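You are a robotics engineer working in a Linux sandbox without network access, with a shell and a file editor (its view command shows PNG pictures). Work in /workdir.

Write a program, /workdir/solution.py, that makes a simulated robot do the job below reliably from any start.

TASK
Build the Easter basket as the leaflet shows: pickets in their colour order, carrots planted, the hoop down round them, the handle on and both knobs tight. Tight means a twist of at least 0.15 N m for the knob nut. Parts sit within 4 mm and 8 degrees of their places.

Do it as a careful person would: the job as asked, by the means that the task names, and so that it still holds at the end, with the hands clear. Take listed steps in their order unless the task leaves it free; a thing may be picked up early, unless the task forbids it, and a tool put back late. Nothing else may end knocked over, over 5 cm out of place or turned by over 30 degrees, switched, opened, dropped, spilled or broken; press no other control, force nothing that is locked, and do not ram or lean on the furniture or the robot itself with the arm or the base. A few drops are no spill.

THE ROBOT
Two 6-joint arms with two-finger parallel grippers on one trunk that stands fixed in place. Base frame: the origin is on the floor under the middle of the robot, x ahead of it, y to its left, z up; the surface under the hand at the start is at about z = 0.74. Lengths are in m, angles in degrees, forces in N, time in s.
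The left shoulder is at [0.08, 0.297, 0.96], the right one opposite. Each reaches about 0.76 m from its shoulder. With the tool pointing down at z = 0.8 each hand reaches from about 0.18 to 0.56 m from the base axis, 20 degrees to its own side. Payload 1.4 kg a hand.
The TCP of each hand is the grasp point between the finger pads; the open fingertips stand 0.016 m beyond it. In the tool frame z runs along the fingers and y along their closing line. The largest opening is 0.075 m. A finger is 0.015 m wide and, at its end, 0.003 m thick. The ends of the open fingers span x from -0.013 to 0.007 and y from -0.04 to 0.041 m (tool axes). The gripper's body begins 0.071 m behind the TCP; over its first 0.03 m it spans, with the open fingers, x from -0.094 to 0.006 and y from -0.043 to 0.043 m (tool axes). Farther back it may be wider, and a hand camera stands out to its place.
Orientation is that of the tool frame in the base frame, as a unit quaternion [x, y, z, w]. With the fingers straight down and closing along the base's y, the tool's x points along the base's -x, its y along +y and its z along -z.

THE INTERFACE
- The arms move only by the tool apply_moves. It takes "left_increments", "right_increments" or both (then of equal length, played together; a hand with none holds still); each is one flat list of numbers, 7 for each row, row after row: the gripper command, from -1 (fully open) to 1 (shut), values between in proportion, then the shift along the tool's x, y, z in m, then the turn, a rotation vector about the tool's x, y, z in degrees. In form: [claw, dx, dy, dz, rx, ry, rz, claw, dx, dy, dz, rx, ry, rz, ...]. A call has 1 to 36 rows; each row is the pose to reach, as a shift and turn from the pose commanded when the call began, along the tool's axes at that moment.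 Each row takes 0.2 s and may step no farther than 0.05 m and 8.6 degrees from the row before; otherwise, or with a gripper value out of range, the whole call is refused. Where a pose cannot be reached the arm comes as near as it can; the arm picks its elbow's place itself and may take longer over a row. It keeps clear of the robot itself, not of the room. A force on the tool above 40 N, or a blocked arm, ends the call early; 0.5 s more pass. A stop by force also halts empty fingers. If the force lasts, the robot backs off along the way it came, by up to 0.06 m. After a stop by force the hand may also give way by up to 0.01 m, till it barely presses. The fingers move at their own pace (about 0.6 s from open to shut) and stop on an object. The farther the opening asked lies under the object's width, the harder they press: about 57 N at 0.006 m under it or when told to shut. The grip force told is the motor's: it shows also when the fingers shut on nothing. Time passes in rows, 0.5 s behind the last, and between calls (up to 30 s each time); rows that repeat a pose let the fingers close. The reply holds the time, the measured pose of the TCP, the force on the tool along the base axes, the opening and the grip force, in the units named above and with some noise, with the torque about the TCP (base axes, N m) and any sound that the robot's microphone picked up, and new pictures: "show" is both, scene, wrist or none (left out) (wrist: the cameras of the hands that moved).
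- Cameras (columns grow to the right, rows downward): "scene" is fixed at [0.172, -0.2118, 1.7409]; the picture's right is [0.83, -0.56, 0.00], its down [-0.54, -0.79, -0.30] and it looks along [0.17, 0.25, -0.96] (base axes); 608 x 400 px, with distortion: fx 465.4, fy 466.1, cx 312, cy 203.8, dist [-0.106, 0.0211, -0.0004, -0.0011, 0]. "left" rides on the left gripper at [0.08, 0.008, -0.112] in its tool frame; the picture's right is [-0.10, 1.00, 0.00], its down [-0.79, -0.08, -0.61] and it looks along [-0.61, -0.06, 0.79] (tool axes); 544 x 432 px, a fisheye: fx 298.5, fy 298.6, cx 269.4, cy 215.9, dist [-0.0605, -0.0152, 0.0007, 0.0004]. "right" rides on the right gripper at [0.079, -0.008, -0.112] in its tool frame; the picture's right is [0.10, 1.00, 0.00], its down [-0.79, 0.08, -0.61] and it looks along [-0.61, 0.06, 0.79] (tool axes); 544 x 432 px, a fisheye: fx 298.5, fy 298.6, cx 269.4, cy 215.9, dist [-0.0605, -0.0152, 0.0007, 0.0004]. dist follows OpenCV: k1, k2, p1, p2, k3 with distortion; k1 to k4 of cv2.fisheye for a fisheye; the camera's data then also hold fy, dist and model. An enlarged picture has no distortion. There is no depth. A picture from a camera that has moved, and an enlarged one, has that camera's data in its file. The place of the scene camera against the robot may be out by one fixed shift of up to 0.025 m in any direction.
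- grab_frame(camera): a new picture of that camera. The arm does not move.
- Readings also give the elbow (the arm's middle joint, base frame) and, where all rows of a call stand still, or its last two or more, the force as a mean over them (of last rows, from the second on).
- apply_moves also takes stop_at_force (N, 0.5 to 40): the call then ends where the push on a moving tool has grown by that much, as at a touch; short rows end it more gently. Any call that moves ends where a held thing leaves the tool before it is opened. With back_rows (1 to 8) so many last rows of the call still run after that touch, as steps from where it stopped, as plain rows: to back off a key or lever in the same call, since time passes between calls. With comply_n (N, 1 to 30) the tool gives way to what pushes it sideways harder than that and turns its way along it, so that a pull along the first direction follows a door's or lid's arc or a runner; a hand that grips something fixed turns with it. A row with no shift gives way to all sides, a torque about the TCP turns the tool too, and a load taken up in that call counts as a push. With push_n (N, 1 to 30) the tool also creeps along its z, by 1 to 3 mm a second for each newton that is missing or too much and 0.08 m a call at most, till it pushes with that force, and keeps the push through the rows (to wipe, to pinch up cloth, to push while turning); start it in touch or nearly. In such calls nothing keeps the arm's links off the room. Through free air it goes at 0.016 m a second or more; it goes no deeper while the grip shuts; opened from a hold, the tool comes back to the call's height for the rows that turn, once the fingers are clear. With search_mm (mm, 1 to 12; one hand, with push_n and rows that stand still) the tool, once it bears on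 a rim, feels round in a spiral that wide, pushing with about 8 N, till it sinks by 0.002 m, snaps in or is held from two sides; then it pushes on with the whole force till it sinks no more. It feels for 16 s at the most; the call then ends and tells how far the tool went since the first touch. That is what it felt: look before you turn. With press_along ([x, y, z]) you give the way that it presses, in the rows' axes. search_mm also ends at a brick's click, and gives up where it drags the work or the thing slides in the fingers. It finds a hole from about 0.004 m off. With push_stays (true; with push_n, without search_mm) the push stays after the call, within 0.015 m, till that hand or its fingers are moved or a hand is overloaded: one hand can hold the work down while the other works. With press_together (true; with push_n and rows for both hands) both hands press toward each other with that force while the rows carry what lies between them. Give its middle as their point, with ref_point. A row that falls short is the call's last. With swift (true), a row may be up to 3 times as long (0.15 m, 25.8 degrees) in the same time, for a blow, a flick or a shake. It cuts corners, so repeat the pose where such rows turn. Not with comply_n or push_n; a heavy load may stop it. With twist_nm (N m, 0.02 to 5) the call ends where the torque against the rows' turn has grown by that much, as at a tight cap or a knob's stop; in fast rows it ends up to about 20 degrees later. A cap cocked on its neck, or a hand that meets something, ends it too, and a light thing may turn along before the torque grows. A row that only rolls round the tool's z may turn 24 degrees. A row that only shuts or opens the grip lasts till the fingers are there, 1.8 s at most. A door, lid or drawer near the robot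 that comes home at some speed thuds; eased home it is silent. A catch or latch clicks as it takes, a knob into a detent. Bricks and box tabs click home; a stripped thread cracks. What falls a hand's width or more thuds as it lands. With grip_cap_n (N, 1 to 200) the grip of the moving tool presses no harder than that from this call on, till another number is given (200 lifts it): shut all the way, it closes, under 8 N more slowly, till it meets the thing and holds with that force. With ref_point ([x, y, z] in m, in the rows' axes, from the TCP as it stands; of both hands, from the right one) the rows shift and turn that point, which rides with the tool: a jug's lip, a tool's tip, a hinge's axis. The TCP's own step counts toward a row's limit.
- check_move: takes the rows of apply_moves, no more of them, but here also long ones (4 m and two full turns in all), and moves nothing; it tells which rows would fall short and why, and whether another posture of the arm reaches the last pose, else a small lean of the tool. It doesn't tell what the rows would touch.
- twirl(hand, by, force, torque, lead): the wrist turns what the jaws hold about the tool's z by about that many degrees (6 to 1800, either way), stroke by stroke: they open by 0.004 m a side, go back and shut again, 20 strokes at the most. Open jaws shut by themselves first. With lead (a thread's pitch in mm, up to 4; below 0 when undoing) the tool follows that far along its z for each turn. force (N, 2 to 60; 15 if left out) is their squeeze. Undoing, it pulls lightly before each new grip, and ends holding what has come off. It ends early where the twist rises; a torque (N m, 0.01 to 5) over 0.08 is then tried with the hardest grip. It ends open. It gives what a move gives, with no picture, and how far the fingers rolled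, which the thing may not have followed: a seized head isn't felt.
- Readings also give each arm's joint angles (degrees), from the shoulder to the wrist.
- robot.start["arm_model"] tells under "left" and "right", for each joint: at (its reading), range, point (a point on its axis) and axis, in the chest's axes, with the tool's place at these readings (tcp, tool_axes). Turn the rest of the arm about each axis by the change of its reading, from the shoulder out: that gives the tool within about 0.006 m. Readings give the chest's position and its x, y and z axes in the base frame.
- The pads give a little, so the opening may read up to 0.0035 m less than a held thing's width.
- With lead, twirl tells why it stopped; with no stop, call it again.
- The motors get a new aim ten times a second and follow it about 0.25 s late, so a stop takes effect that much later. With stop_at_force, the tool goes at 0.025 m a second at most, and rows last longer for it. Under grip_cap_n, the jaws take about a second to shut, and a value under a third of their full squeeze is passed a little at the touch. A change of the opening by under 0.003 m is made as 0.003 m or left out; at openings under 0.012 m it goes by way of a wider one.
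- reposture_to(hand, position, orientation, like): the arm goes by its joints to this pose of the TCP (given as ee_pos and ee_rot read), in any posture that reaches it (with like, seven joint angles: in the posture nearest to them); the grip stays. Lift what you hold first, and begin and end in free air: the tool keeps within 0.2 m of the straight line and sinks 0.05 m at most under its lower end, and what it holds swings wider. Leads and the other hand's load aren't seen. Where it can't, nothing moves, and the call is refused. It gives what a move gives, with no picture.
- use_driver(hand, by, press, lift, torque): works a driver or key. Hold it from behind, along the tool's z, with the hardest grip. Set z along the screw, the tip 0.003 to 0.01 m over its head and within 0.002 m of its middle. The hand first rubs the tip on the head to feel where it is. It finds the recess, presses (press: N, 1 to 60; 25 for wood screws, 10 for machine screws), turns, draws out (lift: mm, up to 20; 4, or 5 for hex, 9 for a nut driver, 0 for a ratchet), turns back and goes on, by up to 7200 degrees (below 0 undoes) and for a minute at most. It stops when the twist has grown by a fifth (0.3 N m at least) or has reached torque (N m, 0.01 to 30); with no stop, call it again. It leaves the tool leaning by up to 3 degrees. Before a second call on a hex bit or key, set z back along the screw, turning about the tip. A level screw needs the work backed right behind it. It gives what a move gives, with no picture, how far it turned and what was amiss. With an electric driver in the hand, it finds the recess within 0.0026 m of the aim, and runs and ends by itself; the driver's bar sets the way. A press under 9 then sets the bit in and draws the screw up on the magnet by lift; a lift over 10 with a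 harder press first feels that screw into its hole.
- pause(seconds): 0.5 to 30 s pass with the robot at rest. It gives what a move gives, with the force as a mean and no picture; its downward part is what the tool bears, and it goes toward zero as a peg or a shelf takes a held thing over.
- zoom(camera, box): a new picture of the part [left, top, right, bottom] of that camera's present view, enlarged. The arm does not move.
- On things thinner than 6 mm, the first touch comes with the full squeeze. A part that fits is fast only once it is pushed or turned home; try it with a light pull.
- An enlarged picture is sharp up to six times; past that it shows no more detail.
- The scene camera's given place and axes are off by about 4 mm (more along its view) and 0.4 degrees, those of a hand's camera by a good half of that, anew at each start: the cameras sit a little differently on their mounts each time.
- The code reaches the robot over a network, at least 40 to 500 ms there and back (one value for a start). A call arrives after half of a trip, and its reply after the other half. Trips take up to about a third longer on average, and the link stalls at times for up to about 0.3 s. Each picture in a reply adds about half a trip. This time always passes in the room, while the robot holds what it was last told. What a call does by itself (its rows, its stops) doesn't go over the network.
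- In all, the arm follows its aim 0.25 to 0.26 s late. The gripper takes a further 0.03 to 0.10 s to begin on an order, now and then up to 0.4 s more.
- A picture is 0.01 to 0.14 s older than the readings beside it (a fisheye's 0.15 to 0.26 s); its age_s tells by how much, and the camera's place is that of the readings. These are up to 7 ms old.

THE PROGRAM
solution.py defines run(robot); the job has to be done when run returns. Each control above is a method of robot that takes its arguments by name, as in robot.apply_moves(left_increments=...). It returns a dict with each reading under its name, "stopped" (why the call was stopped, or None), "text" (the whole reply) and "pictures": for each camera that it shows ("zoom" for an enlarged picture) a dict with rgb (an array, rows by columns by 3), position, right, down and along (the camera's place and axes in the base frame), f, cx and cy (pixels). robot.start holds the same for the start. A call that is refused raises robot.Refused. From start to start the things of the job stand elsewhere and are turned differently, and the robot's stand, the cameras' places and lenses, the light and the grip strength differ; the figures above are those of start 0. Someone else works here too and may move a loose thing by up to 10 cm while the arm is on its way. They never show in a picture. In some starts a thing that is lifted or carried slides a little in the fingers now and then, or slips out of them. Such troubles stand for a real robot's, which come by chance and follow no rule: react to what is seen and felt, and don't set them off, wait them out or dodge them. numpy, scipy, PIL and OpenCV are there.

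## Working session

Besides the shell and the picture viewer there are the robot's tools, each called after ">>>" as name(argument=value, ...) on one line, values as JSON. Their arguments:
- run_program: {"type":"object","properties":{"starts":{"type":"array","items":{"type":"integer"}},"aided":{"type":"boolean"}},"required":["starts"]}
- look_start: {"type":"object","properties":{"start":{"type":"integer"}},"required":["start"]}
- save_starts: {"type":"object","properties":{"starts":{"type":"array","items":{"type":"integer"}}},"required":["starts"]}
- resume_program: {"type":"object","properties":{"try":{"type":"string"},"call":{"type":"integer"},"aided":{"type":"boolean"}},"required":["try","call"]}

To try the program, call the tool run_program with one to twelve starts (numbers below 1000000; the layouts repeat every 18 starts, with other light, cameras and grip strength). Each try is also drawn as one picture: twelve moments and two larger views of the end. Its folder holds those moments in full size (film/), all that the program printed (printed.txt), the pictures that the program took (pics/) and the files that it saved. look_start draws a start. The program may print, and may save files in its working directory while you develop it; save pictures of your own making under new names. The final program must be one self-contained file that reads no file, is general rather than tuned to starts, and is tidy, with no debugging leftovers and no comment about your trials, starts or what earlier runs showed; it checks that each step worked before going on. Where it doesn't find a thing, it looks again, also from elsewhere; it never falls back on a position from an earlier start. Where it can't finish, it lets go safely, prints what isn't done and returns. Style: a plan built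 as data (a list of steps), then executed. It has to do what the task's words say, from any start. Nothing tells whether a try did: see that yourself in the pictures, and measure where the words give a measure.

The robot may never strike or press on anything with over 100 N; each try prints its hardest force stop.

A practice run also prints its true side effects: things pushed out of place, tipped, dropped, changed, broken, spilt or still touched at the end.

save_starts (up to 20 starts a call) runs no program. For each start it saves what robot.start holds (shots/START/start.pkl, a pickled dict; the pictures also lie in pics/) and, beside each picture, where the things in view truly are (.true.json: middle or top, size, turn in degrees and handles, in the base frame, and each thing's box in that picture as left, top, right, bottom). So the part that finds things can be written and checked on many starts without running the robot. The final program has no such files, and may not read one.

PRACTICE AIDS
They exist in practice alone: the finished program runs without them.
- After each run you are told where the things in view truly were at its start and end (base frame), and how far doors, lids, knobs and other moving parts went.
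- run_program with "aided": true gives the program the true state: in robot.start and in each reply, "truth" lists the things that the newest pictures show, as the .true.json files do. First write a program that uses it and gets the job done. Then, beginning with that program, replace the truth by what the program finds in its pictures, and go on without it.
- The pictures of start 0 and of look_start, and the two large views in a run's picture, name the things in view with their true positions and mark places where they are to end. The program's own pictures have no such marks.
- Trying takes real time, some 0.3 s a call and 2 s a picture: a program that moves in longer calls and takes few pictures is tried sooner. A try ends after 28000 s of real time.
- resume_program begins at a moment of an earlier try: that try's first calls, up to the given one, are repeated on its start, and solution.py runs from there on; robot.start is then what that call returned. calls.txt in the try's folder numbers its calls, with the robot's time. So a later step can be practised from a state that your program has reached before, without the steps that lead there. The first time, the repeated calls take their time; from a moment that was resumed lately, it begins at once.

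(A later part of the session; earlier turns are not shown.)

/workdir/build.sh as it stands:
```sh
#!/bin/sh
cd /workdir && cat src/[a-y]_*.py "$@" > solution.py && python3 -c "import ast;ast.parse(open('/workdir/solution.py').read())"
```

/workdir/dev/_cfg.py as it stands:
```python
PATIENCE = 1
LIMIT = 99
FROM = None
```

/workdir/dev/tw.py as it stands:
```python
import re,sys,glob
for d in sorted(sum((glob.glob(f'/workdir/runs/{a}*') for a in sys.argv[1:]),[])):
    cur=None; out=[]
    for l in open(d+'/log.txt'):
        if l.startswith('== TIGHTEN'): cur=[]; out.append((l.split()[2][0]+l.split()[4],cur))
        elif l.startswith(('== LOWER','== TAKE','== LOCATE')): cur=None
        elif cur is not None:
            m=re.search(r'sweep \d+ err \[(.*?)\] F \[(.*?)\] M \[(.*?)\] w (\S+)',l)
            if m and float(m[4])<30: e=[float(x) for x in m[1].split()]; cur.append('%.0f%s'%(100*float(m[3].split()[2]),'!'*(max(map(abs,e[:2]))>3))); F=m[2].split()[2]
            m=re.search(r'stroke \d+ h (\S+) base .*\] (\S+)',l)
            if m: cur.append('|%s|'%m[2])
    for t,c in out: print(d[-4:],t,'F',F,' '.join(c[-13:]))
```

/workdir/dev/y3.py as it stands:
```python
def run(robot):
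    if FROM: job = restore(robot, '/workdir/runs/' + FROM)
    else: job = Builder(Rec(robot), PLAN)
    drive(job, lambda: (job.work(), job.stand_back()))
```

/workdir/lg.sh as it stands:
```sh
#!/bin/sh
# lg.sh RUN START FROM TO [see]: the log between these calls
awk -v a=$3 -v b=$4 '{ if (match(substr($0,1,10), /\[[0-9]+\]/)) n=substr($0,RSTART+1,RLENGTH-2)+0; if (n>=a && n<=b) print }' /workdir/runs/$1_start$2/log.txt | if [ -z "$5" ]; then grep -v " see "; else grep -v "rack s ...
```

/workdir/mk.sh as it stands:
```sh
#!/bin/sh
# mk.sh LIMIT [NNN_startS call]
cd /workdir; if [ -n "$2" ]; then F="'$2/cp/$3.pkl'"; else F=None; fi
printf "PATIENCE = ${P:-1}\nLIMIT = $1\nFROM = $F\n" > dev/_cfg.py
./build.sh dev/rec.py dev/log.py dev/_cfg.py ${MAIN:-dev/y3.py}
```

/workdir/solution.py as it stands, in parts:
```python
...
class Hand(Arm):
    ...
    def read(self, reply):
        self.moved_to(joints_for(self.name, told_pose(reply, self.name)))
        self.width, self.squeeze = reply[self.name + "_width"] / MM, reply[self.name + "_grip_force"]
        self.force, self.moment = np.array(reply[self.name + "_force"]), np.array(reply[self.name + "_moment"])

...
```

```bash
cd /workdir && ./lg.sh 071 2039 419 450 see | grep -v "knob\|picket\|carrot" | cut -c1-130 | head -60;  ./lg.sh 071 2039 470 510 see | grep -v "knob\|picket\|carrot" | cut -c1-130 | tail -42
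```

```text
[419] t845 l travel [0.228 -0.115 0.813] err [1.9 -0.1 0.6 -0.2 -0.2 -0.1] F [-0.7 3.8 0.9] w 32.5 0.1
 [420] see l handle share 1.00/1.00 n 232 moved [-0.7 -1.5 0.3 -0.1 0.1 -0.1]
 [420] see l base share 1.00/1.00 n 80 moved [0.6 0.1 0.6 -0.1 0.1 -0.1]
[421] t846 l glide z72.9 err [0.1 0.8 0.7 -0.1 0. -0.2] F [0.9 -1.5 -0.7] w 32.5 0.0
 [422] see l handle share 1.00/1.00 n 192 moved [-0.4 0.1 0. -0. 0. 0.]
 [422] see l base share 0.97/0.97 n 78 moved [0.2 -0.1 0.3 -0.1 -0. -0.]
[423] t849 l glide z55.9 err [-0.5 2.2 -1.3 -0. 0.6 0.1] F [-0.5 0.4 0.4] w 32.5 0.2
 [424] see l handle share 1.00/1.00 n 192 moved [0.3 0. -0.2 0. 0. 0.]
 [424] see l base share 0.97/0.97 n 66 moved [0.3 -0.1 0.4 -0.1 0.1 -0.1]
[425] t851 l glide z37.8 err [-0.3 0. 0.5 0.1 0.2 -0.] F [-1.3 3.2 1.8] w 32.5 0.1
 [426] see l handle share 0.99/0.99 n 188 moved [-0.1 -0. -0.1 0.1 0. 0.1]
 [426] see l base share 0.93/0.93 n 61 moved [0.1 -0.2 0.1 -0.1 0. -0.1]
[427] t853 l grip 0 F [-0.7 -0.6 3.] w 17.1 57.3
[428] t855 l glide z51.8 err [0.5 -0.5 -0.7 -0. -0.2 0.] F [0.5 -2.9 -3.] w 17.1 56.9
 [429] see l handle share 0.99/0.99 n 138 moved [-0.3 -0.4 0. -0.4 -0.1 0.]
 [429] see l base share 0.98/0.98 n 63 moved [-0. -0. 0.9 -0. 0.1 -0.1]
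== LOWER left handle base [0.395 0.007 0.876]
[431] t867 l travel [0.395 0.007 0.947] err [-2.1 -1.7 0.9 0. 0.2 0.2] F [-0.6 0.9 0.6] w 17.1 57.6
 [432] see l handle share 0.95/1.00 n 137 moved [-0.1 0. -0.1 -0.1 -0.2 -0.]
[433] t874 r travel [0.388 -0.194 0.98] err [0.5 -1.7 -1.3 -0. 0.1 0.3] F [1.5 -0.8 1.2] w 75.1 0.0
[434] t875 l glide z203.7 err [1.6 0.8 1.8 0.2 0.1 -0.] F [1.9 -1.8 0.3] w 17.1 57.2
 [435] see r base share 0.90/0.93 n 239 moved [-2.2 -0.1 -0.3 0.2 0.1 0.2]
 [435] see r handle share 0.93/0.99 n 141 moved [0.1 1.8 -0.4 -0.2 0.1 0.2]
 [436] see l handle share 0.94/1.00 n 143 moved [0.1 0.2 0.1 -0.1 -0.1 0.1]
[437] t878 l glide z182.6 err [1.9 0.6 7.4 0.5 0.2 -0.1] F [1.8 -0.5 6.2] w 17.1 56.5
 BLOCKED 1 [-0.9 2. 0.1] aim [-0.2 0. -0.1]
[438] t880 l glide z203.6 err [0.1 0. -4.2 -0.1 -0.1 0.] F [-1.3 0.9 -1.6] w 17.1 57.0
 [439] see r base share 0.96/0.98 n 236 moved [-0.1 -0.1 -0.5 0.1 -0. 0.]
 [439] see r handle share 0.90/0.97 n 145 moved [1.1 -0.2 0.3 -0.1 -0.2 -0.1]
 [440] see l handle share 0.93/0.99 n 143 moved [-0.1 0.2 0.1 0. -0. 0.]
[441] t883 l glide z182.4 err [0.4 -0.8 7.4 0.5 0.2 0.] F [2.9 -1.2 8.7] w 17.1 56.8
 BLOCKED 2 [1. 0.6 -0.1] aim [-0.3 0.1 0.]
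[442] t884 l glide z198.4 err [0.3 -1.3 -1.9 -0. -0. 0.1] F [-6. 3.3 -2.3] w 17.1 56.5
[443] t886 l glide z182.4 err [1.7 -1. 8.1 0.5 0.2 -0.1] F [2. -1.6 2.7] w 17.1 57.1
 BLOCKED 3 [0.4 1.7 0.1] aim [-0.3 0.1 0.]
[444] t888 l glide z203.4 err [1.1 -0.4 0.7 0.4 -0. 0.3] F [0.3 0.8 -2.1] w 17.1 57.3
 [445] see r base share 0.95/0.98 n 235 moved [-0.2 0. -0.4 0.1 -0.1 -0.]
 [445] see r handle share 0.92/0.99 n 145 moved [1. 0.6 0.3 -0. -0.2 -0.1]
 [446] see l handle share 0.94/1.00 n 143 moved [-0.4 0.2 -0.1 0.1 0.1 0.1]
[447] t891 l glide z182.3 err [0.6 -0.8 7.8 0.4 0.2 0.2] F [2.7 -1.5 8.7] w 17.1 57.2
 BLOCKED 4 [0.1 0.1 -0.2] aim [-0.1 -0.5 0.]
[448] t893 l glide z198.3 err [0.8 -0. -2. 0.2 -0.1 0.1] F [0.1 -0.7 -0.1] w 17.1 56.9
[449] t894 l glide z182.3 err [1. -0.9 7.7 0.5 0.3 -0.1] F [3. -2.5 7.7] w 17.1 57.1
 BLOCKED 5 [0.3 0.1 0.1] aim [-0.4 -0.5 -0.1]
[450] t896 l glide z198.3 err [0.2 0.2 -3.1 -0.1 -0.1 0.] F [-2.1 0.8 -1.9] w 17.1 56.8
 BLOCKED 16 [-1.2 -0.5 -0.5] aim [-0.7 0.7 0.]
[480] t937 l glide z198.3 err [0.3 -0.4 -2. 0.1 0.2 0.] F [-2.2 1.2 -2.] w 17.1 56.4
[481] t938 l glide z182.3 err [1.8 -1. 8. 0.3 0.1 -0.1] F [1.8 -2. 7.4] w 17.1 57.2
 BLOCKED 17 [-0.6 1.2 0.1] aim [-0.9 0.8 -0.2]
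[482] t940 l glide z198.3 err [0.5 -0.9 0.3 0.2 0.2 0.2] F [3. -2.5 -0.1] w 17.1 56.6
[483] t942 l glide z182.3 err [1.3 -1.1 7.9 0.3 0.1 -0.1] F [2.2 -1.8 9.3] w 17.1 57.1
 BLOCKED 18 [-0.6 0.7 -0.2] aim [0.9 -0.4 0.]
[484] t943 l glide z203.3 err [-0.3 -0.7 -0.4 -0. -0. -0.1] F [0.2 0.5 -1.] w 17.1 56.9
 [485] see r base share 0.95/0.97 n 238 moved [-0. 0.2 0. 0. -0. 0.]
 [485] see r handle share 0.92/0.99 n 147 moved [0.7 0.2 -0.3 -0.1 -0.3 -0.1]
 [486] see l handle share 0.93/0.99 n 143 moved [-0.4 0.1 0.1 0.1 -0. 0.1]
[487] t946 l glide z182.4 err [-0.8 -0.9 7.5 0.2 0.5 0.2] F [3. -2.8 7.2] w 17.1 57.1
 BLOCKED 19 [1.6 -2.7 -0.3] aim [0.9 -0.4 0.]
[488] t948 l glide z198.4 err [0.2 0.5 -1.7 0.1 -0. 0.] F [-4.2 2.6 -2.9] w 17.1 57.6
[489] t950 l glide z182.4 err [1.9 -1.3 0.2 0.3 0.3 -0.2] F [2.1 -0.4 0.8] w 17.1 56.6
[490] t952 l glide z170.4 err [0.4 -0.9 3. 0.2 0.1 0.4] F [2.3 -0.4 4.] w 17.1 57.3
 miss [0.8 0.7 -0. 0.3 -0.4]
[492] t954 l grip 32 F [1.5 -0.3 0.6] w 32.2 0.1
[493] t956 l glide z208.8 err [0.9 0. -1.6 -0.2 -0. -0.1] F [0.5 -0.5 -2.7] w 32.2 0.1
 [494] see l base share 0.91/0.93 n 51 moved [1.4 1.1 0.1 0.2 -0. -0.2]
 [494] see l handle share 0.86/1.00 n 155 moved [0.5 -0.2 -0.1 0.1 -0.1 -0.1]
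FITTED ('handle', array([-0.4, 0.2, 0. , 0.2, -0.1]))
== INSPECT
[495] t962 r travel [0.255 -0.066 1.082] err [0.7 0.2 -1.6 -0. 0.6 -0.2] F [0.6 0.7 1.3] w 75.1 0.0
 [496] see r base share 0.94/0.94 n 245 moved [0.6 2.1 0.7 0.3 0.2 0.1]
 [497] see r handle share 0.77/0.99 n 231 moved [0.2 0.3 0.6 0. 0.1 0.1]
 [497] see r handle share 0.77/0.99 n 235 moved [0.3 0.3 0.5 -0. -0.1 0.2]
 [497] see r hoop share 0.89/0.99 n 353 moved [0.2 0.7 0.1 0. -0.2 0.]
[498] t969 l travel [0.349 0.153 1.005] err [1.1 -0.3 -0.3 0.2 -0.1 0.] F [1.3 -0.3 0.8] w 74.8 0.0
 [499] see l base share 0.99/0.99 n 151 moved [-0.3 0.4 -1.2 0. -0. 0.1]
 [500] see l handle share 0.85/0.96 n 197 moved [0.5 -0.4 0.2 0. 0.1 -0.1]
 [500] see l handle share 0.84/0.96 n 196 moved [0.4 -0.5 0.2 -0. 0.2 -0.2]
 [500] see l hoop share 0.94/0.98 n 310 moved [0.1 -0. 0.3 -0. 0.1 -0.]
CHECKPOINT 500 fitted 13 real 1374
[501] t977 l travel [0.25 0.45 1.] err [0.3 -0.8 -1.8 0.1 -0.2 0.2] F [-1.1 -1.7 -0.7] w 74.8 0.0
[502] t978 r grip 41 F [1.2 0.5 1.8] w 40.9 0.1
[503] t983 r travel [0.359 -0.155 0.794] err [-0.2 2.9 0.8 0.1 -0.3 -0.2] F [0. 0.5 2.4] w 40.9 0.1
 [504] see r base share 0.93/0.93 n 183 moved [0.2 0.3 -0.8 -0. 0.2 -0.2]
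[505] t985 r glide z37.0 err [0. 0.5 -0.5 -0.1 -0.4 0.1] F [0.1 0.8 2.1] w 40.9 0.0
[507] t987 r glide z19.1 err [3. 1.3 0.4 -0.2 -0.5 0.1] F [-2.1 -0.4 0.9] w 40.9 0.1
[509] t989 r glide z19.1 err [-1.2 -1.1 -0.5 0.2 0.2 0.3] F [1.3 0.9 -0.8] w 40.9 0.1
[510] t990 r grip 0 F [1.3 -0.8 0.3] w 25.8 56.7
```

```bash
cd /workdir && P=8 ./mk.sh 99 && python3 -c "import ast;ast.parse(open('solution.py').read())" && mkdir -p bak/ctx16a && cp -r src bak/ctx16a/
```

```text
(no output)
```

>>> run_program(starts=[2054,2045,2046,2048,2049,2043])

```text
start 2054: the program ran to its end; ended at 1294 s after 826 calls; force stops 0; side effects: none; picture: runs/072_start2054/film.png
truly, at the start (base frame, m): basket base middle [0.41, -0.078, 0.816], turned 100.0 degrees; pink picket middle [0.504, 0.174, 0.791], turned -83.0 degrees; yellow picket middle [0.467, 0.117, 0.791], turned -83.0 degrees; blue picket middle [0.417, 0.163, 0.791], turned -83.0 degrees; lilac picket middle [0.548, 0.18, 0.791], turned -83.0 degrees; lilac picket middle [0.511, 0.123, 0.791], turned -83.0 degrees; blue picket middle [0.461, 0.169, 0.791], turned -83.0 degrees; yellow picket middle [0.423, 0.112, 0.791], turned -83.0 degrees; pink picket middle [0.554, 0.128, 0.791], turned -83.0 degrees; felt carrot middle [0.21, 0.152, 0.798], turned -86.0 degrees; felt carrot middle [0.214, 0.096, 0.798], turned -86.0 degrees; felt carrot middle [0.217, 0.04, 0.798], turned -86.0 degrees; basket hoop middle [0.447, -0.302, 0.747], turned -171.0 degrees; basket handle middle [0.216, -0.133, 0.757], turned 66.0 degrees; knob nut middle [0.537, -0.027, 0.752], turned 85.0 degrees; knob nut middle [0.241, -0.36, 0.752], turned 80.0 degrees
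truly, at the end (base frame, m): basket base middle [0.367, -0.053, 0.816], turned 122.0 degrees; pink picket middle [0.308, -0.034, 0.791], turned -58.0 degrees; yellow picket middle [0.412, -0.043, 0.791], turned -58.0 degrees; blue picket middle [0.338, -0.088, 0.791], turned -58.0 degrees; lilac picket middle [0.355, -0.115, 0.791], turned -58.0 degrees; lilac picket middle [0.379, 0.009, 0.791], turned -58.0 degrees; blue picket middle [0.396, -0.017, 0.791], turned -58.0 degrees; yellow picket middle [0.324, -0.061, 0.791], turned -58.0 degrees; pink picket middle [0.428, -0.07, 0.791], turned -59.0 degrees; felt carrot middle [0.367, -0.052, 0.798], turned 151.0 degrees; felt carrot middle [0.346, -0.019, 0.798], turned -150.0 degrees; felt carrot middle [0.388, -0.087, 0.798], turned -26.0 degrees; basket hoop middle [0.367, -0.053, 0.811], turned 121.0 degrees; basket handle middle [0.366, -0.052, 0.892], turned -59.0 degrees; knob nut middle [0.326, 0.014, 0.894], turned 91.0 degrees; knob nut middle [0.408, -0.119, 0.894], turned -86.0 degrees
fitted 15 calls 826 real 1600 busy 1449

start 2045: the program ran to its end; ended at 1278 s after 643 calls; force stops 0; side effects: none; picture: runs/072_start2045/film.png
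truly, at the start (base frame, m): basket base middle [0.522, 0.031, 0.816], turned -166.0 degrees; pink picket middle [0.533, 0.219, 0.791], turned -82.0 degrees; yellow picket middle [0.497, 0.162, 0.791], turned -82.0 degrees; blue picket middle [0.446, 0.206, 0.791], turned -82.0 degrees; lilac picket middle [0.577, 0.226, 0.791], turned -82.0 degrees; lilac picket middle [0.541, 0.168, 0.791], turned -82.0 degrees; blue picket middle [0.49, 0.213, 0.791], turned -82.0 degrees; yellow picket middle [0.454, 0.155, 0.791], turned -82.0 degrees; pink picket middle [0.585, 0.174, 0.791], turned -82.0 degrees; felt carrot middle [0.355, 0.256, 0.798], turned -90.0 degrees; felt carrot middle [0.355, 0.2, 0.798], turned -90.0 degrees; felt carrot middle [0.355, 0.144, 0.798], turned -90.0 degrees; basket hoop middle [0.475, -0.178, 0.747], turned 111.0 degrees; basket handle middle [0.333, -0.176, 0.757], turned 94.0 degrees; knob nut middle [0.618, -0.199, 0.752], turned 157.0 degrees; knob nut middle [0.311, 0.076, 0.752], turned -144.0 degrees
truly, at the end (base frame, m): basket base middle [0.432, 0.013, 0.816], turned -149.0 degrees; pink picket middle [0.448, 0.076, 0.791], turned -149.0 degrees; yellow picket middle [0.423, 0.057, 0.791], turned -149.0 degrees; blue picket middle [0.397, 0.041, 0.791], turned -149.0 degrees; lilac picket middle [0.494, 0.0, 0.791], turned -149.0 degrees; lilac picket middle [0.37, 0.025, 0.791], turned -149.0 degrees; blue picket middle [0.468, -0.016, 0.791], turned -149.0 degrees; yellow picket middle [0.44, -0.03, 0.791], turned -149.0 degrees; pink picket middle [0.413, -0.046, 0.791], turned 31.0 degrees; felt carrot middle [0.399, -0.008, 0.798], turned -115.0 degrees; felt carrot middle [0.466, 0.033, 0.798], turned 155.0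 degrees; felt carrot middle [0.432, 0.012, 0.798], turned 29.0 degrees; basket hoop middle [0.475, -0.178, 0.747], turned 111.0 degrees; basket handle middle [0.333, -0.176, 0.757], turned 94.0 degrees; knob nut middle [0.618, -0.199, 0.752], turned 157.0 degrees; knob nut middle [0.311, 0.076, 0.752], turned -144.0 degrees
fitted 11 calls 643 real 1577 busy 1176

start 2046: the program ran to its end; ended at 1529 s after 920 calls; force stops 0; side effects: none; picture: runs/072_start2046/film.png
truly, at the start (base frame, m): basket base middle [0.459, -0.119, 0.816], turned 148.0 degrees; pink picket middle [0.483, 0.083, 0.791], turned -90.0 degrees; yellow picket middle [0.439, 0.031, 0.791], turned -90.0 degrees; blue picket middle [0.395, 0.083, 0.791], turned -90.0 degrees; lilac picket middle [0.527, 0.083, 0.791], turned -90.0 degrees; lilac picket middle [0.483, 0.031, 0.791], turned -90.0 degrees; blue picket middle [0.439, 0.083, 0.791], turned -90.0 degrees; yellow picket middle [0.395, 0.031, 0.791], turned -90.0 degrees; pink picket middle [0.527, 0.031, 0.791], turned -90.0 degrees; felt carrot middle [0.308, 0.048, 0.798], turned -97.0 degrees; felt carrot middle [0.301, -0.007, 0.798], turned -97.0 degrees; felt carrot middle [0.294, -0.063, 0.798], turned -97.0 degrees; basket hoop middle [0.435, -0.346, 0.747], turned 74.0 degrees; basket handle middle [0.319, -0.311, 0.757], turned -94.0 degrees; knob nut middle [0.308, -0.15, 0.752], turned 2.0 degrees; knob nut middle [0.255, -0.262, 0.752], turned 114.0 degrees
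truly, at the end (base frame, m): basket base middle [0.417, -0.114, 0.816], turned 102.0 degrees; pink picket middle [0.365, -0.078, 0.791], turned -78.0 degrees; yellow picket middle [0.462, -0.121, 0.791], turned 102.0 degrees; blue picket middle [0.381, -0.138, 0.791], turned -78.0 degrees; lilac picket middle [0.449, -0.06, 0.791], turned -78.0 degrees; lilac picket middle [0.385, -0.169, 0.791], turned 102.0 degrees; blue picket middle [0.456, -0.09, 0.791], turned -78.0 degrees; yellow picket middle [0.372, -0.108, 0.791], turned 102.0 degrees; pink picket middle [0.47, -0.151, 0.791], turned -78.0 degrees; felt carrot middle [0.417, -0.114, 0.798], turned 89.0 degrees; felt carrot middle [0.409, -0.076, 0.798], turned -178.0 degrees; felt carrot middle [0.426, -0.153, 0.798], turned 14.0 degrees; basket hoop middle [0.417, -0.114, 0.811], turned -78.0 degrees; basket handle middle [0.417, -0.115, 0.892], turned 102.0 degrees; knob nut middle [0.434, -0.19, 0.894], turned -11.0 degrees; knob nut middle [0.401, -0.038, 0.894], turned 32.0 degrees
fitted 15 calls 920 real 1785 busy 1606

start 2048: the program ran to its end; ended at 1492 s after 815 calls; force stops 0; side effects: none; picture: runs/072_start2048/film.png
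truly, at the start (base frame, m): basket base middle [0.454, -0.029, 0.816], turned 117.0 degrees; pink picket middle [0.465, 0.212, 0.791], turned -109.0 degrees; yellow picket middle [0.406, 0.177, 0.791], turned -109.0 degrees; blue picket middle [0.381, 0.241, 0.791], turned -109.0 degrees; lilac picket middle [0.506, 0.198, 0.791], turned -109.0 degrees; lilac picket middle [0.448, 0.163, 0.791], turned -109.0 degrees; blue picket middle [0.423, 0.226, 0.791], turned -109.0 degrees; yellow picket middle [0.365, 0.191, 0.791], turned -109.0 degrees; pink picket middle [0.49, 0.149, 0.791], turned -109.0 degrees; felt carrot middle [0.285, 0.22, 0.798], turned -105.0 degrees; felt carrot middle [0.27, 0.166, 0.798], turned -105.0 degrees; felt carrot middle [0.256, 0.112, 0.798], turned -105.0 degrees; basket hoop middle [0.448, -0.262, 0.747], turned 90.0 degrees; basket handle middle [0.296, -0.107, 0.757], turned -100.0 degrees; knob nut middle [0.207, -0.291, 0.752], turned -153.0 degrees; knob nut middle [0.293, 0.042, 0.752], turned 21.0 degrees
truly, at the end (base frame, m): basket base middle [0.38, -0.205, 0.816], turned 63.0 degrees; pink picket middle [0.363, -0.143, 0.791], turned 63.0 degrees; yellow picket middle [0.348, -0.171, 0.791], turned -117.0 degrees; blue picket middle [0.423, -0.21, 0.791], turned 63.0 degrees; lilac picket middle [0.32, -0.226, 0.791], turned 63.0 degrees; lilac picket middle [0.439, -0.184, 0.791], turned 63.0 degrees; blue picket middle [0.334, -0.198, 0.791], turned -117.0 degrees; yellow picket middle [0.408, -0.237, 0.791], turned 63.0 degrees; pink picket middle [0.394, -0.265, 0.791], turned 63.0 degrees; felt carrot middle [0.38, -0.204, 0.798], turned 137.0 degrees; felt carrot middle [0.398, -0.169, 0.798], turned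 153.0 degrees; felt carrot middle [0.361, -0.24, 0.798], turned -87.0 degrees; basket hoop middle [0.379, -0.205, 0.811], turned 63.0 degrees; basket handle middle [0.379, -0.205, 0.892], turned -118.0 degrees; knob nut middle [0.415, -0.135, 0.894], turned -57.0 degrees; knob nut middle [0.344, -0.274, 0.894], turned 44.0 degrees
fitted 15 calls 815 real 1829 busy 1482

start 2049: the program ran to its end; ended at 1309 s after 809 calls; force stops 0; side effects: none; picture: runs/072_start2049/film.png
truly, at the start (base frame, m): basket base middle [0.451, -0.052, 0.816], turned -29.0 degrees; pink picket middle [0.509, 0.198, 0.791], turned -88.0 degrees; yellow picket middle [0.468, 0.144, 0.791], turned -88.0 degrees; blue picket middle [0.421, 0.194, 0.791], turned -88.0 degrees; lilac picket middle [0.553, 0.2, 0.791], turned -88.0 degrees; lilac picket middle [0.512, 0.146, 0.791], turned -88.0 degrees; blue picket middle [0.465, 0.196, 0.791], turned -88.0 degrees; yellow picket middle [0.424, 0.142, 0.791], turned -88.0 degrees; pink picket middle [0.555, 0.148, 0.791], turned -88.0 degrees; felt carrot middle [0.283, 0.205, 0.798], turned -83.0 degrees; felt carrot middle [0.29, 0.15, 0.798], turned -83.0 degrees; felt carrot middle [0.297, 0.094, 0.798], turned -83.0 degrees; basket hoop middle [0.436, -0.24, 0.747], turned 11.0 degrees; basket handle middle [0.251, -0.151, 0.757], turned -122.0 degrees; knob nut middle [0.266, -0.286, 0.752], turned 22.0 degrees; knob nut middle [0.266, -0.334, 0.752], turned -173.0 degrees
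truly, at the end (base frame, m): basket base middle [0.404, -0.041, 0.816], turned -41.0 degrees; pink picket middle [0.34, -0.044, 0.791], turned -41.0 degrees; yellow picket middle [0.444, -0.019, 0.791], turned -41.0 degrees; blue picket middle [0.387, -0.084, 0.791], turned -41.0 degrees; lilac picket middle [0.41, -0.105, 0.791], turned -41.0 degrees; lilac picket middle [0.397, 0.021, 0.791], turned -41.0 degrees; blue picket middle [0.419, -0.001, 0.791], turned -41.0 degrees; yellow picket middle [0.364, -0.064, 0.791], turned -41.0 degrees; pink picket middle [0.467, -0.04, 0.791], turned -41.0 degrees; felt carrot middle [0.404, -0.042, 0.798], turned 3.0 degrees; felt carrot middle [0.374, -0.016, 0.798], turned -161.0 degrees; felt carrot middle [0.434, -0.068, 0.798], turned 18.0 degrees; basket hoop middle [0.404, -0.042, 0.811], turned -41.0 degrees; basket handle middle [0.403, -0.042, 0.892], turned -41.0 degrees; knob nut middle [0.345, 0.01, 0.894], turned 91.0 degrees; knob nut middle [0.463, -0.093, 0.894], turned -134.0 degrees
fitted 15 calls 809 real 1559 busy 1395

start 2043: the program ran to its end; ended at 1606 s after 903 calls; force stops 0; side effects: none; picture: runs/072_start2043/film.png
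truly, at the start (base frame, m): basket base middle [0.551, 0.002, 0.816], turned 164.0 degrees; pink picket middle [0.594, 0.229, 0.791], turned -93.0 degrees; yellow picket middle [0.547, 0.179, 0.791], turned -93.0 degrees; blue picket middle [0.506, 0.233, 0.791], turned -93.0 degrees; lilac picket middle [0.638, 0.227, 0.791], turned -93.0 degrees; lilac picket middle [0.591, 0.177, 0.791], turned -93.0 degrees; blue picket middle [0.55, 0.231, 0.791], turned -93.0 degrees; yellow picket middle [0.503, 0.181, 0.791], turned -93.0 degrees; pink picket middle [0.635, 0.175, 0.791], turned -93.0 degrees; felt carrot middle [0.387, 0.233, 0.798], turned -105.0 degrees; felt carrot middle [0.372, 0.178, 0.798], turned -105.0 degrees; felt carrot middle [0.358, 0.124, 0.798], turned -105.0 degrees; basket hoop middle [0.586, -0.237, 0.747], turned 77.0 degrees; basket handle middle [0.385, -0.017, 0.757], turned -96.0 degrees; knob nut middle [0.412, -0.232, 0.752], turned 147.0 degrees; knob nut middle [0.294, -0.177, 0.752], turned -81.0 degrees
truly, at the end (base frame, m): basket base middle [0.497, -0.164, 0.816], turned 100.0 degrees; pink picket middle [0.545, -0.203, 0.791], turned -80.0 degrees; yellow picket middle [0.539, -0.173, 0.791], turned -80.0 degrees; blue picket middle [0.457, -0.187, 0.791], turned -80.0 degrees; lilac picket middle [0.529, -0.111, 0.791], turned -80.0 degrees; lilac picket middle [0.462, -0.218, 0.791], turned -80.0 degrees; blue picket middle [0.534, -0.142, 0.791], turned -80.0 degrees; yellow picket middle [0.452, -0.156, 0.791], turned -80.0 degrees; pink picket middle [0.446, -0.126, 0.791], turned -80.0 degrees; felt carrot middle [0.504, -0.204, 0.798], turned -113.0 degrees; felt carrot middle [0.49, -0.125, 0.798],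 turned -140.0 degrees; felt carrot middle [0.496, -0.165, 0.798], turned -96.0 degrees; basket hoop middle [0.496, -0.164, 0.811], turned 100.0 degrees; basket handle middle [0.496, -0.164, 0.892], turned -80.0 degrees; knob nut middle [0.483, -0.088, 0.894], turned -155.0 degrees; knob nut middle [0.51, -0.241, 0.894], turned -171.0 degrees
fitted 15 calls 903 real 1799 busy 1618
```

```bash
cd /workdir; cat tr.sh; for s in 2054 2046 2048 2049 2043; do echo "-- $s"; grep -h "Trying\|== LOCATE\|stopped in\|== DIG\|NUDGE\|RIGHT\|SWING" runs/072_start$s/log.txt | cut -c1-110 | tr '\n' ';' | cut -c1-900; echo; grep -c BLOCKED runs/072_start$s/log.txt; done; python3 dev/tw.py 072
```

```text
#!/bin/sh
# tr.sh NNN... : the outline of runs
for d in /workdir/runs/$1_start${2:-*}; do echo "$(basename $d): $(python3 - $d <<'PY'
import sys,re
out=[];n=0
for l in open(sys.argv[1]+'/log.txt'):
    m=re.search(r'\[(\d+)\]',l[:12]); n=int(m[1]) if m else n
    if l.startswith('== TAKE'): w=l.split(); out.append(w[2][0]+':'+w[3][:4]+('*' if 'rough' in l else ''))
    elif 'BLOCKED' in l:
        k=l.split()[1]
        if k!='1': out.pop()
        out.append('b'+k)
    elif l.startswith('== LOWER') and ' base [' not in l: out.append('>stop')
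    elif l.startswith('== TIGHTEN'): out.append('T'+l.split()[2][0])
    elif l.startswith('== NUDGE'): out.append('N%.0f'%float(l.split()[-1]))
    elif l.startswith('== NO WIT'): out.append('nw')
    elif l.startswith('== SIDEST'): out.append('SIDE')
    elif l.startswith('== SWING'): out.append('SWING')
    elif l.startswith('== LOCATE'): out.append('LOC')
    elif l.startswith('== DROP'): out.append('DROP%d'%n)
    elif l.startswith('== DIG'): out.append('DIG')
    elif l.startswith('   found at') and 'askew' in l: out.append('askew')
    elif l.startswith('Trying'): out.append('!!%d(%s)'%(n,l[14:80].strip()))
    elif l.startswith('FITTED'): out.append('+')
print(' '.join(out).replace(' +','+'), '| calls', n)
PY
)"; done
-- 2054

15
-- 2046
   [206] apply_moves stopped in row 5 (right hand): the held thing left the tool; the commanded pose is now th;Trying again: the right arm stopped: stopped in row 5 (right hand): the held thing left the tool; the commande;== LOCATE carrot [ 0.417 -0.084  0.807];== DIG carrot;Trying again: the carrot is not where it was.;== LOCATE carrot [ 0.435 -0.166  0.798];== NUDGE pink picket 4.8;== NUDGE yellow picket 6.0;== NUDGE blue picket 6.6;== NUDGE lilac picket 6.7;== NUDGE carrot -4.4;   [523] apply_moves stopped in row 1 (right hand): the held thing left the tool; the commanded pose is now th;

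15
-- 2048
== RIGHT yellow picket [-0.   0.2 -0.1  1.6 -0. ];== NUDGE pink picket 5.5;== NUDGE lilac picket 3.6;== NUDGE lilac picket 5.6;

4
-- 2049
Trying again: the yellow picket is not where it was.;== LOCATE yellow picket [ 0.356 -0.054  0.793];== NUDGE yellow picket 6.6;== NUDGE blue picket 6.0;Trying again: the hoop is not where it was.;== LOCATE hoop [ 0.437 -0.268  0.747];== NUDGE yellow picket 3.3;

4
-- 2043
== RIGHT pink picket [ 0.5 -0.2  0.   1.3  0.2];== RIGHT pink picket [ 0.4  0.5 -0.5  1.6 -0. ];== NUDGE yellow picket 5.7;Trying again: the pink picket is not where it was.;== LOCATE pink picket [ 0.444 -0.123  0.792];

3
2043 r10 F 20.3 4! 6! 6! |100.4| 5 1 3 5 7 11 24 34 |100.2|
2043 r25 F 20.3 8! 9! 8! 8! 8! 7! |100.3| 4! 8! 9! 17! 38! |100.4|
2046 r5 F 19.9 4 7 0 5 |105.9| 6 9 5 6 4 11 32 |106.0|
2046 r5 F 19.9 |102.9| 6 5 7 9 10 10 8 12 11 |102.8| 51 |102.6|
2048 r5 F 19.8 7 6 7 |-105.9| 3 4 9 6 5 11 27 42 |-106.0|
2048 r5 F 19.8 4 8 |-107.3| 3 4 7 3 4 10 26 26 33 |-107.3|
2049 r5 F 19.2 8 6 2 |134.3| 8 2 8 8 8 16 25 32 |134.5|
2049 l5 F 19.2 4 6 5 |139.1| 7 3 4 5 7 14 26 33 |139.2|
2054 r5 F 18. 10 4 8 |120.5| 6 7 8 9 13 14 |120.8| 32 |121.0|
2054 l5 F 18. 3 1 5 |121.2| 6 6 5 1 4 15 26 33 |121.3|
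```

```bash
cd /workdir && grep -n "fitted 11" runs/072_start2045/log.txt | head -3; ./lg.sh 072 2045 300 700 | grep -v "glide\|grip \|travel" | cut -c1-150 | head -80
```

```text
1700:CHECKPOINT 640 fitted 11 real 1569
Trying again: the carrot is not where it was.
== LOCATE carrot [0.385 -0.015 0.798]
 found at [0.383 -0.015 0.799] lean 0 low 7.5
== INSPECT
 worst [0.4 0.8 1.1 3.5 0.4] carrots [np.float64(1.9), np.float64(2.0)] 
CHECKPOINT 308 fitted 6 real 639
== TAKE left carrot tilt 20 [0.361 0.132 0.747]
== LOWER left carrot base [0.403 0.022 0.747]
 miss [0.1 0.2 0.5 0. 0.]
FITTED ('carrot', array([0.1, -0. , -0.1, 1. , 0.]))
== INSPECT
== NO WITNESS
== NO WITNESS
 worst [0.3 0.8 1. 3.4 0.5] carrots [np.float64(1.8), np.float64(2.0), np.float64(1.0)] 
CHECKPOINT 334 fitted 7 real 696
== TAKE right base tilt 30 [0.404 0.023 0.741]
== LOWER right base None [0.432 -0.016 0.74]
 miss [-1.5 0.6 -1.1 0.3 -0.]
== INSPECT
 worst [0.8 0.4 0.7 3.4 1.1] carrots [np.float64(2.8), np.float64(2.6), np.float64(2.7)] 
== TAKE left pink picket tilt 40 rough [0.593 0.16 0.746]
== LOWER left pink picket base [0.48 0.025 0.746]
== NO WITNESS
 miss [0.5 0.6 -1.6 0.2 0.2]
FITTED ('pink picket', array([-0.2, -0.2, -0.2, 1.8, -0.3]))
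CHECKPOINT 388 fitted 8 real 810
== TAKE left yellow picket tilt 10 [0.463 0.142 0.746]
== LOWER left yellow picket base [0.448 0.025 0.747]
== NO WITNESS
 miss [0.2 0.5 -0.1 0.2 -0.1]
FITTED ('yellow picket', array([-0. , 0.1, 0. , 0.7, 0.1]))
CHECKPOINT 410 fitted 9 real 839
== TAKE left blue picket tilt 10 [0.499 0.2 0.746]
== LOWER left blue picket base [0.417 0.025 0.747]
== NO WITNESS
 miss [-0.5 -0.5 -0.3 0.3 0.1]
FITTED ('blue picket', array([0. , 0.2, -0. , 0.2, 0.4]))
CHECKPOINT 430 fitted 10 real 873
== TAKE left lilac picket tilt 45 [0.585 0.212 0.746]
== RIGHT lilac picket [0.1 0.3 -0.1 2.1 -0.4]
Trying again: out of reach.
CHECKPOINT 441 fitted 10 real 887
== LOWER left lilac picket base [0.39 0.027 0.747]
== NO WITNESS
 miss [-1.4 -0.1 -0.8 0.4 -0.]
FITTED ('lilac picket', array([0.1, 0.1, -0.3, 1.9, -0.1]))
== INSPECT
Trying again: the carrot is not where it was.
== LOCATE carrot [0.464 -0.033 0.798]
 found at [0.463 -0.03 0.798] lean 5 low 6.2
CHECKPOINT 463 fitted 8 real 928
== NUDGE carrot -5.4
 now -41.0
FITTED ('carrot', array([-0.1, -0. , 0.1, 1.9, -0.]))
CHECKPOINT 481 fitted 9 real 952
== NUDGE carrot -7.5
 [487] apply_moves stopped in row 1 (left hand): the held thing left the tool; the commanded pose is now the measured one stopped in row 1 (
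 now -31.4
Trying again: the carrot does not sit right.
CHECKPOINT 494 fitted 9 real 970
== NUDGE carrot -6.6
 [501] apply_moves stopped in row 1 (left hand): the held thing left the tool; the commanded pose is now the measured one stopped in row 1 (
 now -32.1
Trying again: the carrot does not sit right.
CHECKPOINT 508 fitted 9 real 992
== NUDGE carrot -6.5
 [514] apply_moves stopped in row 1 (left hand): the held thing left the tool; the commanded pose is now the measured one stopped in row 1 (
 now -32.0
Trying again: the carrot does not sit right.
CHECKPOINT 521 fitted 9 real 1062
== NUDGE carrot -6.5
 [527] apply_moves stopped in row 1 (left hand): the held thing left the tool; the commanded pose is now the measured one stopped in row 1 (
 [528] apply_moves stopped in row 1 (left hand): the held thing left the tool; the commanded pose is now the measured one stopped in row 1 (
 now -30.2
Trying again: the carrot does not sit right.
CHECKPOINT 533 fitted 9 real 1131
== NUDGE carrot -7.0
 [539] apply_moves stopped in row 1 (left hand): the held thing left the tool; the commanded pose is now the measured one stopped in row 1 (
 now -35.9
Trying again: the carrot does not sit right.
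```

```bash
cd /workdir && ./lg.sh 072 2045 445 522 see | grep -v "hoop\|handle\|knob\|picket share" | cut -c1-130 | head -120; ./lg.sh 072 2045 540 700 | grep -v "glide\|grip \|travel" | cut -c1-120 | tail -36
```

```text
 [445] see l base share 0.95/0.95 n 91 moved [1. 1.6 0.6 -0.1 0.2 -0.1]
[446] t766 l glide z90.0 err [1.1 -0.5 1. -0.2 0.2 0.] F [0.5 -0.3 2.] w 4.2 51.0
[447] t767 l glide z83.0 err [1.5 -0.3 2.2 -0.2 0.1 0.3] F [-0.4 -0.1 4.] w 4.2 50.7
 miss [-1.4 -0.1 -0.8 0.4 -0.]
[449] t769 l grip 19 F [-0.7 1.5 -0.3] w 19.2 0.0
[450] t771 l glide z110.5 err [0.1 -0.1 -0.3 0.1 0.2 0.3] F [1.8 -2.2 -1.] w 19.2 0.0
 [451] see l base share 0.98/0.98 n 233 moved [-0.1 0.4 0.6 0.3 0. -0.]
FITTED ('lilac picket', array([0.1, 0.1, -0.3, 1.9, -0.1]))
== INSPECT
[452] t776 r travel [0.398 -0.118 0.993] err [-0.8 -1.6 0.7 -0.1 0.1 0.4] F [1.3 -0.8 -0.9] w 74.5 0.0
 [453] see r base share 0.94/0.95 n 215 moved [0.5 -0.9 -0.4 -0.2 -0.1 0.1]
 [454] see r carrot share 0.79/0.79 n 48 moved [-0.3 0.6 -0.8 6. 2.5 0.]
 [454] see r carrot share 0.82/0.82 n 48 moved [-0.3 0.7 -1.2 6.5 2.4 -0.1]
 [454] see r carrot share 0.95/0.95 n 56 moved [-1.1 -0.2 -0.9 -6.7 3.2 0.]
 [454] see r carrot share 0.95/0.95 n 52 moved [-0.5 0.8 -0.7 6.1 0.7 -0.]
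[459] t784 l travel [0.387 0.044 1.024] err [2.9 -0.2 -1.1 0.6 0.4 -0.] F [-0.1 -1.8 -0.8] w 75.0 0.1
 [460] see l base share 0.64/0.75 n 257 moved [7.2 2.9 -0.1 0.2 -0.7 -0.]
 [460] see l base share 0.92/0.93 n 275 moved [5.9 12.5 0.3 0.4 0.1 7.5]
 [461] see l carrot share 0.27/0.40 n 71 moved [2.9 1.8 1. -1.4 -1.2 -0.1]
 [461] see l carrot share 0.97/0.97 n 76 moved [-0.8 -0.6 0. -10.5 1.9 -0.2]
 [461] see l carrot share 0.74/0.91 n 68 moved [-1.2 -2.4 1.1 -0.8 -0.4 0.1]
 [461] see l carrot share 0.95/0.95 n 76 moved [0.2 0. 0.1 9.3 -5.2 0.1]
 [461] see l carrot share 0.15/0.25 n 75 moved [5.5 3.9 0.8 2.6 -4.8 -0.2]
 [461] see l carrot share 0.97/0.97 n 76 moved [-1.2 -0.9 0. -11.1 6.8 -0.1]
Trying again: the carrot is not where it was.
== LOCATE carrot [0.464 -0.033 0.798]
 [462] see l base share 0.93/0.94 n 291 moved [0.3 -0. -0.1 0.2 0.1 0.1]
 [462] see l carrot share 0.96/0.96 n 75 moved [-0.3 -0.1 -0.1 -7.1 5.2 0.]
 [462] see l carrot share 0.97/0.97 n 75 moved [-0.4 -0.6 -5.6 -7.1 5.5 0.1]
 [462] see l carrot share 0.96/0.96 n 77 moved [-0.3 -0.8 -9.2 -5.8 6.3 0.]
 [463] see r base share 0.91/0.92 n 215 moved [0.2 0.5 -0.3 -0.2 0.1 -0.]
 [463] see r carrot share 0.92/0.93 n 50 moved [-0.7 0.3 1.8 2.2 0.2 0.]
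 found at [0.463 -0.03 0.798] lean 5 low 6.2
CHECKPOINT 463 fitted 8 real 928
== NUDGE carrot -5.4
[464] t792 r travel [0.25 -0.45 1.] err [1.8 1.6 -1.3 0. -0.1 -0.3] F [-1.4 0.8 -1.3] w 74.5 0.1
[465] t793 l grip 30 F [0. 0.2 -1.1] w 30.4 0.1
[466] t796 l travel [0.44 -0.035 0.876] err [0.9 1. -2.3 -0. 0.6 0.3] F [-1.6 1.3 0.6] w 30.4 0.1
 [467] see l base share 0.96/0.98 n 153 moved [-0.3 0.8 -0.7 0.2 -0.1 -0.]
 [467] see l carrot share 0.92/0.92 n 51 moved [0.2 -1.6 1.5 -3. 0.3 -0.]
[468] t797 l glide z135.9 err [1.8 -0.5 -2.8 0.1 0.3 0.4] F [-3.5 4.6 -1.7] w 30.4 0.1
 [469] see l base share 0.95/0.97 n 137 moved [-0.7 0.2 -1.1 -0. -0.1 -0.]
 [469] see l carrot share 0.89/0.89 n 46 moved [0. -1.1 -0.4 -1. -0.4 -0.]
[470] t800 l glide z105.5 err [-0.2 1.2 -3.2 -0.6 0.6 0.3] F [2.1 -2.5 1.4] w 30.4 0.0
 [471] see l base share 0.96/0.96 n 44 moved [-1.2 -0.3 -0.1 0.2 0.3 0.1]
 [471] see l carrot share 0.80/0.93 n 32 moved [-0.2 -0.9 -0.6 -0.7 0.4 -0.]
 [471] see l carrot share 0.90/0.95 n 32 moved [0. -0.7 0.1 -0.4 1.3 0.2]
[472] t801 l glide z88.4 err [-0. 0.9 -5.5 -0.5 0.4 0.1] F [3.3 -3.8 0.7] w 30.4 0.1
[473] t802 l grip 18 F [0.1 -0.2 1.7] w 19.1 2.5
[474] t805 l glide z90.0 err [-0.7 -1.3 -5.7 -0.2 0.6 0.2] F [-0.8 -1. -0.7] w 19.1 2.3
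[475] t805 l grip 18 F [2.7 -2.8 -0.3] w 19.1 2.1
[476] t807 l glide z90.0 err [-0.1 -0.8 -4.7 -0.1 0.4 0.] F [-2.2 1.9 -0.7] w 19.1 2.6
[478] t808 l grip 24 F [-1.3 0.7 -1.] w 24.0 0.0
[479] t809 l grip 30 F [-3.2 1.7 0.] w 31.0 0.1
[480] t812 l glide z132.8 err [1.5 -0.2 -2.8 -0.1 0.3 -0.] F [-0.7 1.8 -1.4] w 31.0 0.1
 [481] see l base share 0.96/0.96 n 23 moved [-1. 0.2 0.6 0.2 0.3 0.1]
 [481] see l carrot share 0.86/0.88 n 61 moved [0.4 -0. -0.1 0.3 -3. 0.]
 now -41.0
FITTED ('carrot', array([-0.1, -0. , 0.1, 1.9, -0.]))
CHECKPOINT 481 fitted 9 real 952
== NUDGE carrot -7.5
[482] t818 l travel [0.368 -0.046 0.881] err [0.6 3.8 -4.8 -0.4 0.8 0.1] F [-0.8 0.6 0.8] w 31.0 0.0
 [483] see l base share 0.87/0.88 n 222 moved [0.8 0.3 -0. 0.1 -0. 0.1]
 [483] see l carrot share 0.96/0.96 n 21 moved [0.7 -0.1 1.6 -1.4 0.2 0.]
[484] t820 l glide z112.7 err [0.4 0.9 -0.1 -0.4 0.4 0.] F [-0.1 0.6 1.2] w 31.0 0.2
 [485] see l base share 0.90/0.93 n 101 moved [-0.1 -0.3 0.3 0.1 0.2 0.2]
 [485] see l carrot share 1.00/1.00 n 19 moved [1. 0.9 0.2 0.6 -0.7 -0.]
[486] t822 l glide z96.0 err [-0.2 0. 0.8 -0.2 0.2 0.] F [-1.6 1.2 1.4] w 31.0 0.2
 [487] apply_moves stopped in row 1 (left hand): the held thing left the tool; the commanded pose is now the measured one stopped 
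[488] t824 l grip 18 F [0.2 -0.1 0.] w 18.0 3.7
[489] t826 l glide z94.9 err [-0.4 -5.5 2.2 0.7 -0.8 -0.1] F [2.2 -3.3 1.1] w 18.0 3.2
[491] t828 l grip 24 F [1.8 -1.3 -0.1] w 24.0 0.1
[492] t829 l grip 30 F [1.2 -1.2 -0.6] w 30.0 0.1
[493] t831 l glide z143.9 err [-0.8 -1.2 0.2 0.1 -0.3 -0.3] F [-0.6 0.8 -1.7] w 30.0 0.0
 [494] see l base share 0.95/0.97 n 113 moved [-0.2 0.4 0.6 0.2 0.1 0.1]
 [494] see l carrot share 1.00/1.00 n 21 moved [-0.3 -1. 0.1 -7.6 -0.6 -0.]
 now -31.4
Trying again: the carrot does not sit right.
CHECKPOINT 494 fitted 9 real 970
== NUDGE carrot -6.6
[495] t837 l travel [0.369 -0.045 0.881] err [0.4 -0.9 1.9 0.2 -0.5 -0.4] F [-5.2 5.6 -0.4] w 30.0 0.1
 [496] see l base share 0.92/0.93 n 207 moved [1. -1. -0.8 -0.2 -0.2 0.1]
 [496] see l carrot share 0.94/0.94 n 20 moved [-0.1 0. 0.1 0.4 -0.1 0.]
[497] t840 l glide z111.4 err [-0.7 -1.9 2.9 0.1 -0.5 -0.2] F [-2.9 2.6 0.5] w 30.0 0.0
 [498] see l base share 0.90/0.92 n 100 moved [0. -0.1 0.2 0.2 0.2 0.1]
 [498] see l carrot share 0.96/1.00 n 18 moved [-0.2 -1.2 -0.2 -0.8 -0.1 -0.]
[499] t842 l glide z94.5 err [-1.4 -1.1 1.6 -0.1 -0.4 -0.4] F [-1. 0.6 1.3] w 30.0 0.0
[500] t842 l grip 18 F [-1. 0.2 0.9] w 18.6 2.9
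 [501] apply_moves stopped in row 1 (left hand): the held thing left the tool; the commanded pose is now the measured one stopped 
[502] t844 l grip 18 F [0.1 0.8 -0.4] w 18.6 2.8
[503] t846 l glide z95.0 err [0.4 -4. 1.5 0.6 -0.8 -0.5] F [2.2 -4.5 -1.3] w 18.4 2.6
[505] t848 l grip 24 F [0.8 -1.6 0.] w 23.6 0.0
[506] t849 l grip 30 F [0.5 -1.3 0.6] w 30.6 0.2
[507] t852 l glide z143.0 err [-0.1 0.1 0.7 0.3 -0.4 -0.1] F [-1. 1. -1.2] w 30.6 0.0
 [508] see l base share 0.96/0.97 n 109 moved [-0.2 0.1 0.9 0.1 0.1 0.]
 [508] see l carrot share 0.97/0.99 n 24 moved [-0.2 -0.8 -0. -7. 1.9 -0.]
 now -32.1
Trying again: the carrot does not sit right.
CHECKPOINT 508 fitted 9 real 992
== NUDGE carrot -6.5
[509] t884 l travel [0.375 -0.046 0.884] err [-0.4 -0.2 2.1 -0.1 -0.5 0.] F [-3. 2.5 -1.1] w 30.6 0.1
 [510] see l base share 0.93/0.93 n 188 moved [0.6 0.4 0.1 0.1 -0.1 0.1]
 [510] see l carrot share 0.97/0.97 n 26 moved [-0.1 -1. -0.1 -0.5 0.1 0.]
[511] t886 l glide z112.6 err [-0.4 -0.9 1.6 -0. -0.4 -0.1] F [1. -2.4 0.9] w 30.6 0.1
 [512] see l base share 0.89/0.90 n 97 moved [0.4 -0.6 0.4 0. 0.2 0.1]
 [512] see l carrot share 0.97/1.00 n 23 moved [-0.1 -0.9 -0.1 -0.5 -0.2 -0.]
[513] t888 l glide z94.9 err [0. -0.4 1.4 0. -0.4 -0.1] F [0.1 0.8 1.] w 30.6 0.1
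 [514] apply_moves stopped in row 1 (left hand): the held thing left the tool; the commanded pose is now the measured one stopped 
[515] t890 l grip 18 F [-1.3 0.4 0.4] w 18.0 3.0
[516] t892 l glide z95.5 err [1.6 -4.3 0.6 0.4 -0.8 -0.4] F [2.7 -3.7 -0.9] w 17.8 3.2
[518] t894 l grip 24 F [1.7 -0.9 0.2] w 24.0 0.1
[519] t895 l grip 30 F [-0.8 1.2 -0.4] w 31.0 0.1
[520] t897 l glide z145.4 err [0.3 -0.2 -0.6 -0.1 0.1 -0.] F [1.1 0.2 -0.9] w 31.0 0.2
 [521] see l base share 0.87/0.92 n 77 moved [-0.1 0.3 1.2 0.1 0. -0.1]
 [521] see l carrot share 0.98/1.00 n 32 moved [0.2 -0.9 -0.1 -7.3 1.4 0.]
 now -32.0
Trying again: the carrot does not sit right.
CHECKPOINT 521 fitted 9 real 1062
== NUDGE carrot -6.5
[522] t928 l travel [0.376 -0.047 0.884] err [0.5 0. 4. 0.1 -0.4 -0.2] F [-1.2 1.9 -0.5] w 31.0 0.1
FITTED ('carrot', array([-0.1, -0. , 0. , 1.3, -0.]))
== INSPECT
== NO WITNESS
 worst [1. 0.9 1.4 3.2 5.5] carrots [np.float64(1.8), np.float64(1.9)] 
CHECKPOINT 562 fitted 10 real 1275
== TAKE right base tilt 50 [0.428 -0.033 0.741]
== LOWER right base None [0.432 -0.004 0.74]
 miss [10.1 -1.9 -0. 2. 0.1]
== INSPECT
Trying again: the carrot is not where it was.
== LOCATE carrot [0.398 -0.019 0.797]
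 found at [0.397 -0.017 0.797] lean 7 low 5.7
CHECKPOINT 606 fitted 9 real 1458
== NUDGE carrot -7.3
 [613] apply_moves stopped in row 1 (right hand): the held thing left the tool; the commanded pose is now the measured o
 now -41.8
FITTED ('carrot', array([0.1, 0. , 0. , 1.4, -0.]))
== INSPECT
== NO WITNESS
 worst [0.9 0.9 1.5 3.7 5.6] carrots [np.float64(2.0), np.float64(2.9)] 
CHECKPOINT 623 fitted 10 real 1515
== NUDGE carrot -7.5
 [633] apply_moves stopped in row 1 (left hand): the held thing left the tool; the commanded pose is now the measured on
 now -40.4
FITTED ('carrot', array([0.1, -0. , -0. , 1.6, 0.]))
== INSPECT
== NO WITNESS
== NO WITNESS
 worst [0.9 0.9 1.5 3.7 5.6] carrots [np.float64(2.0), np.float64(2.8), np.float64(1.6)] [4.6 -6.1 0. -0.1 2. 1.9 0.1 -0
CHECKPOINT 640 fitted 11 real 1569
== INSPECT
== NO WITNESS
== NO WITNESS
 worst [0.9 0.9 1.5 3.7 5.6] carrots [np.float64(2.0), np.float64(2.8), np.float64(1.6)] [13.7 3.1 9.3 9.2 10.8 9.8 9.4 
== NUDGE pink picket 13.7
Trying again: the pink picket is not where it was.
```

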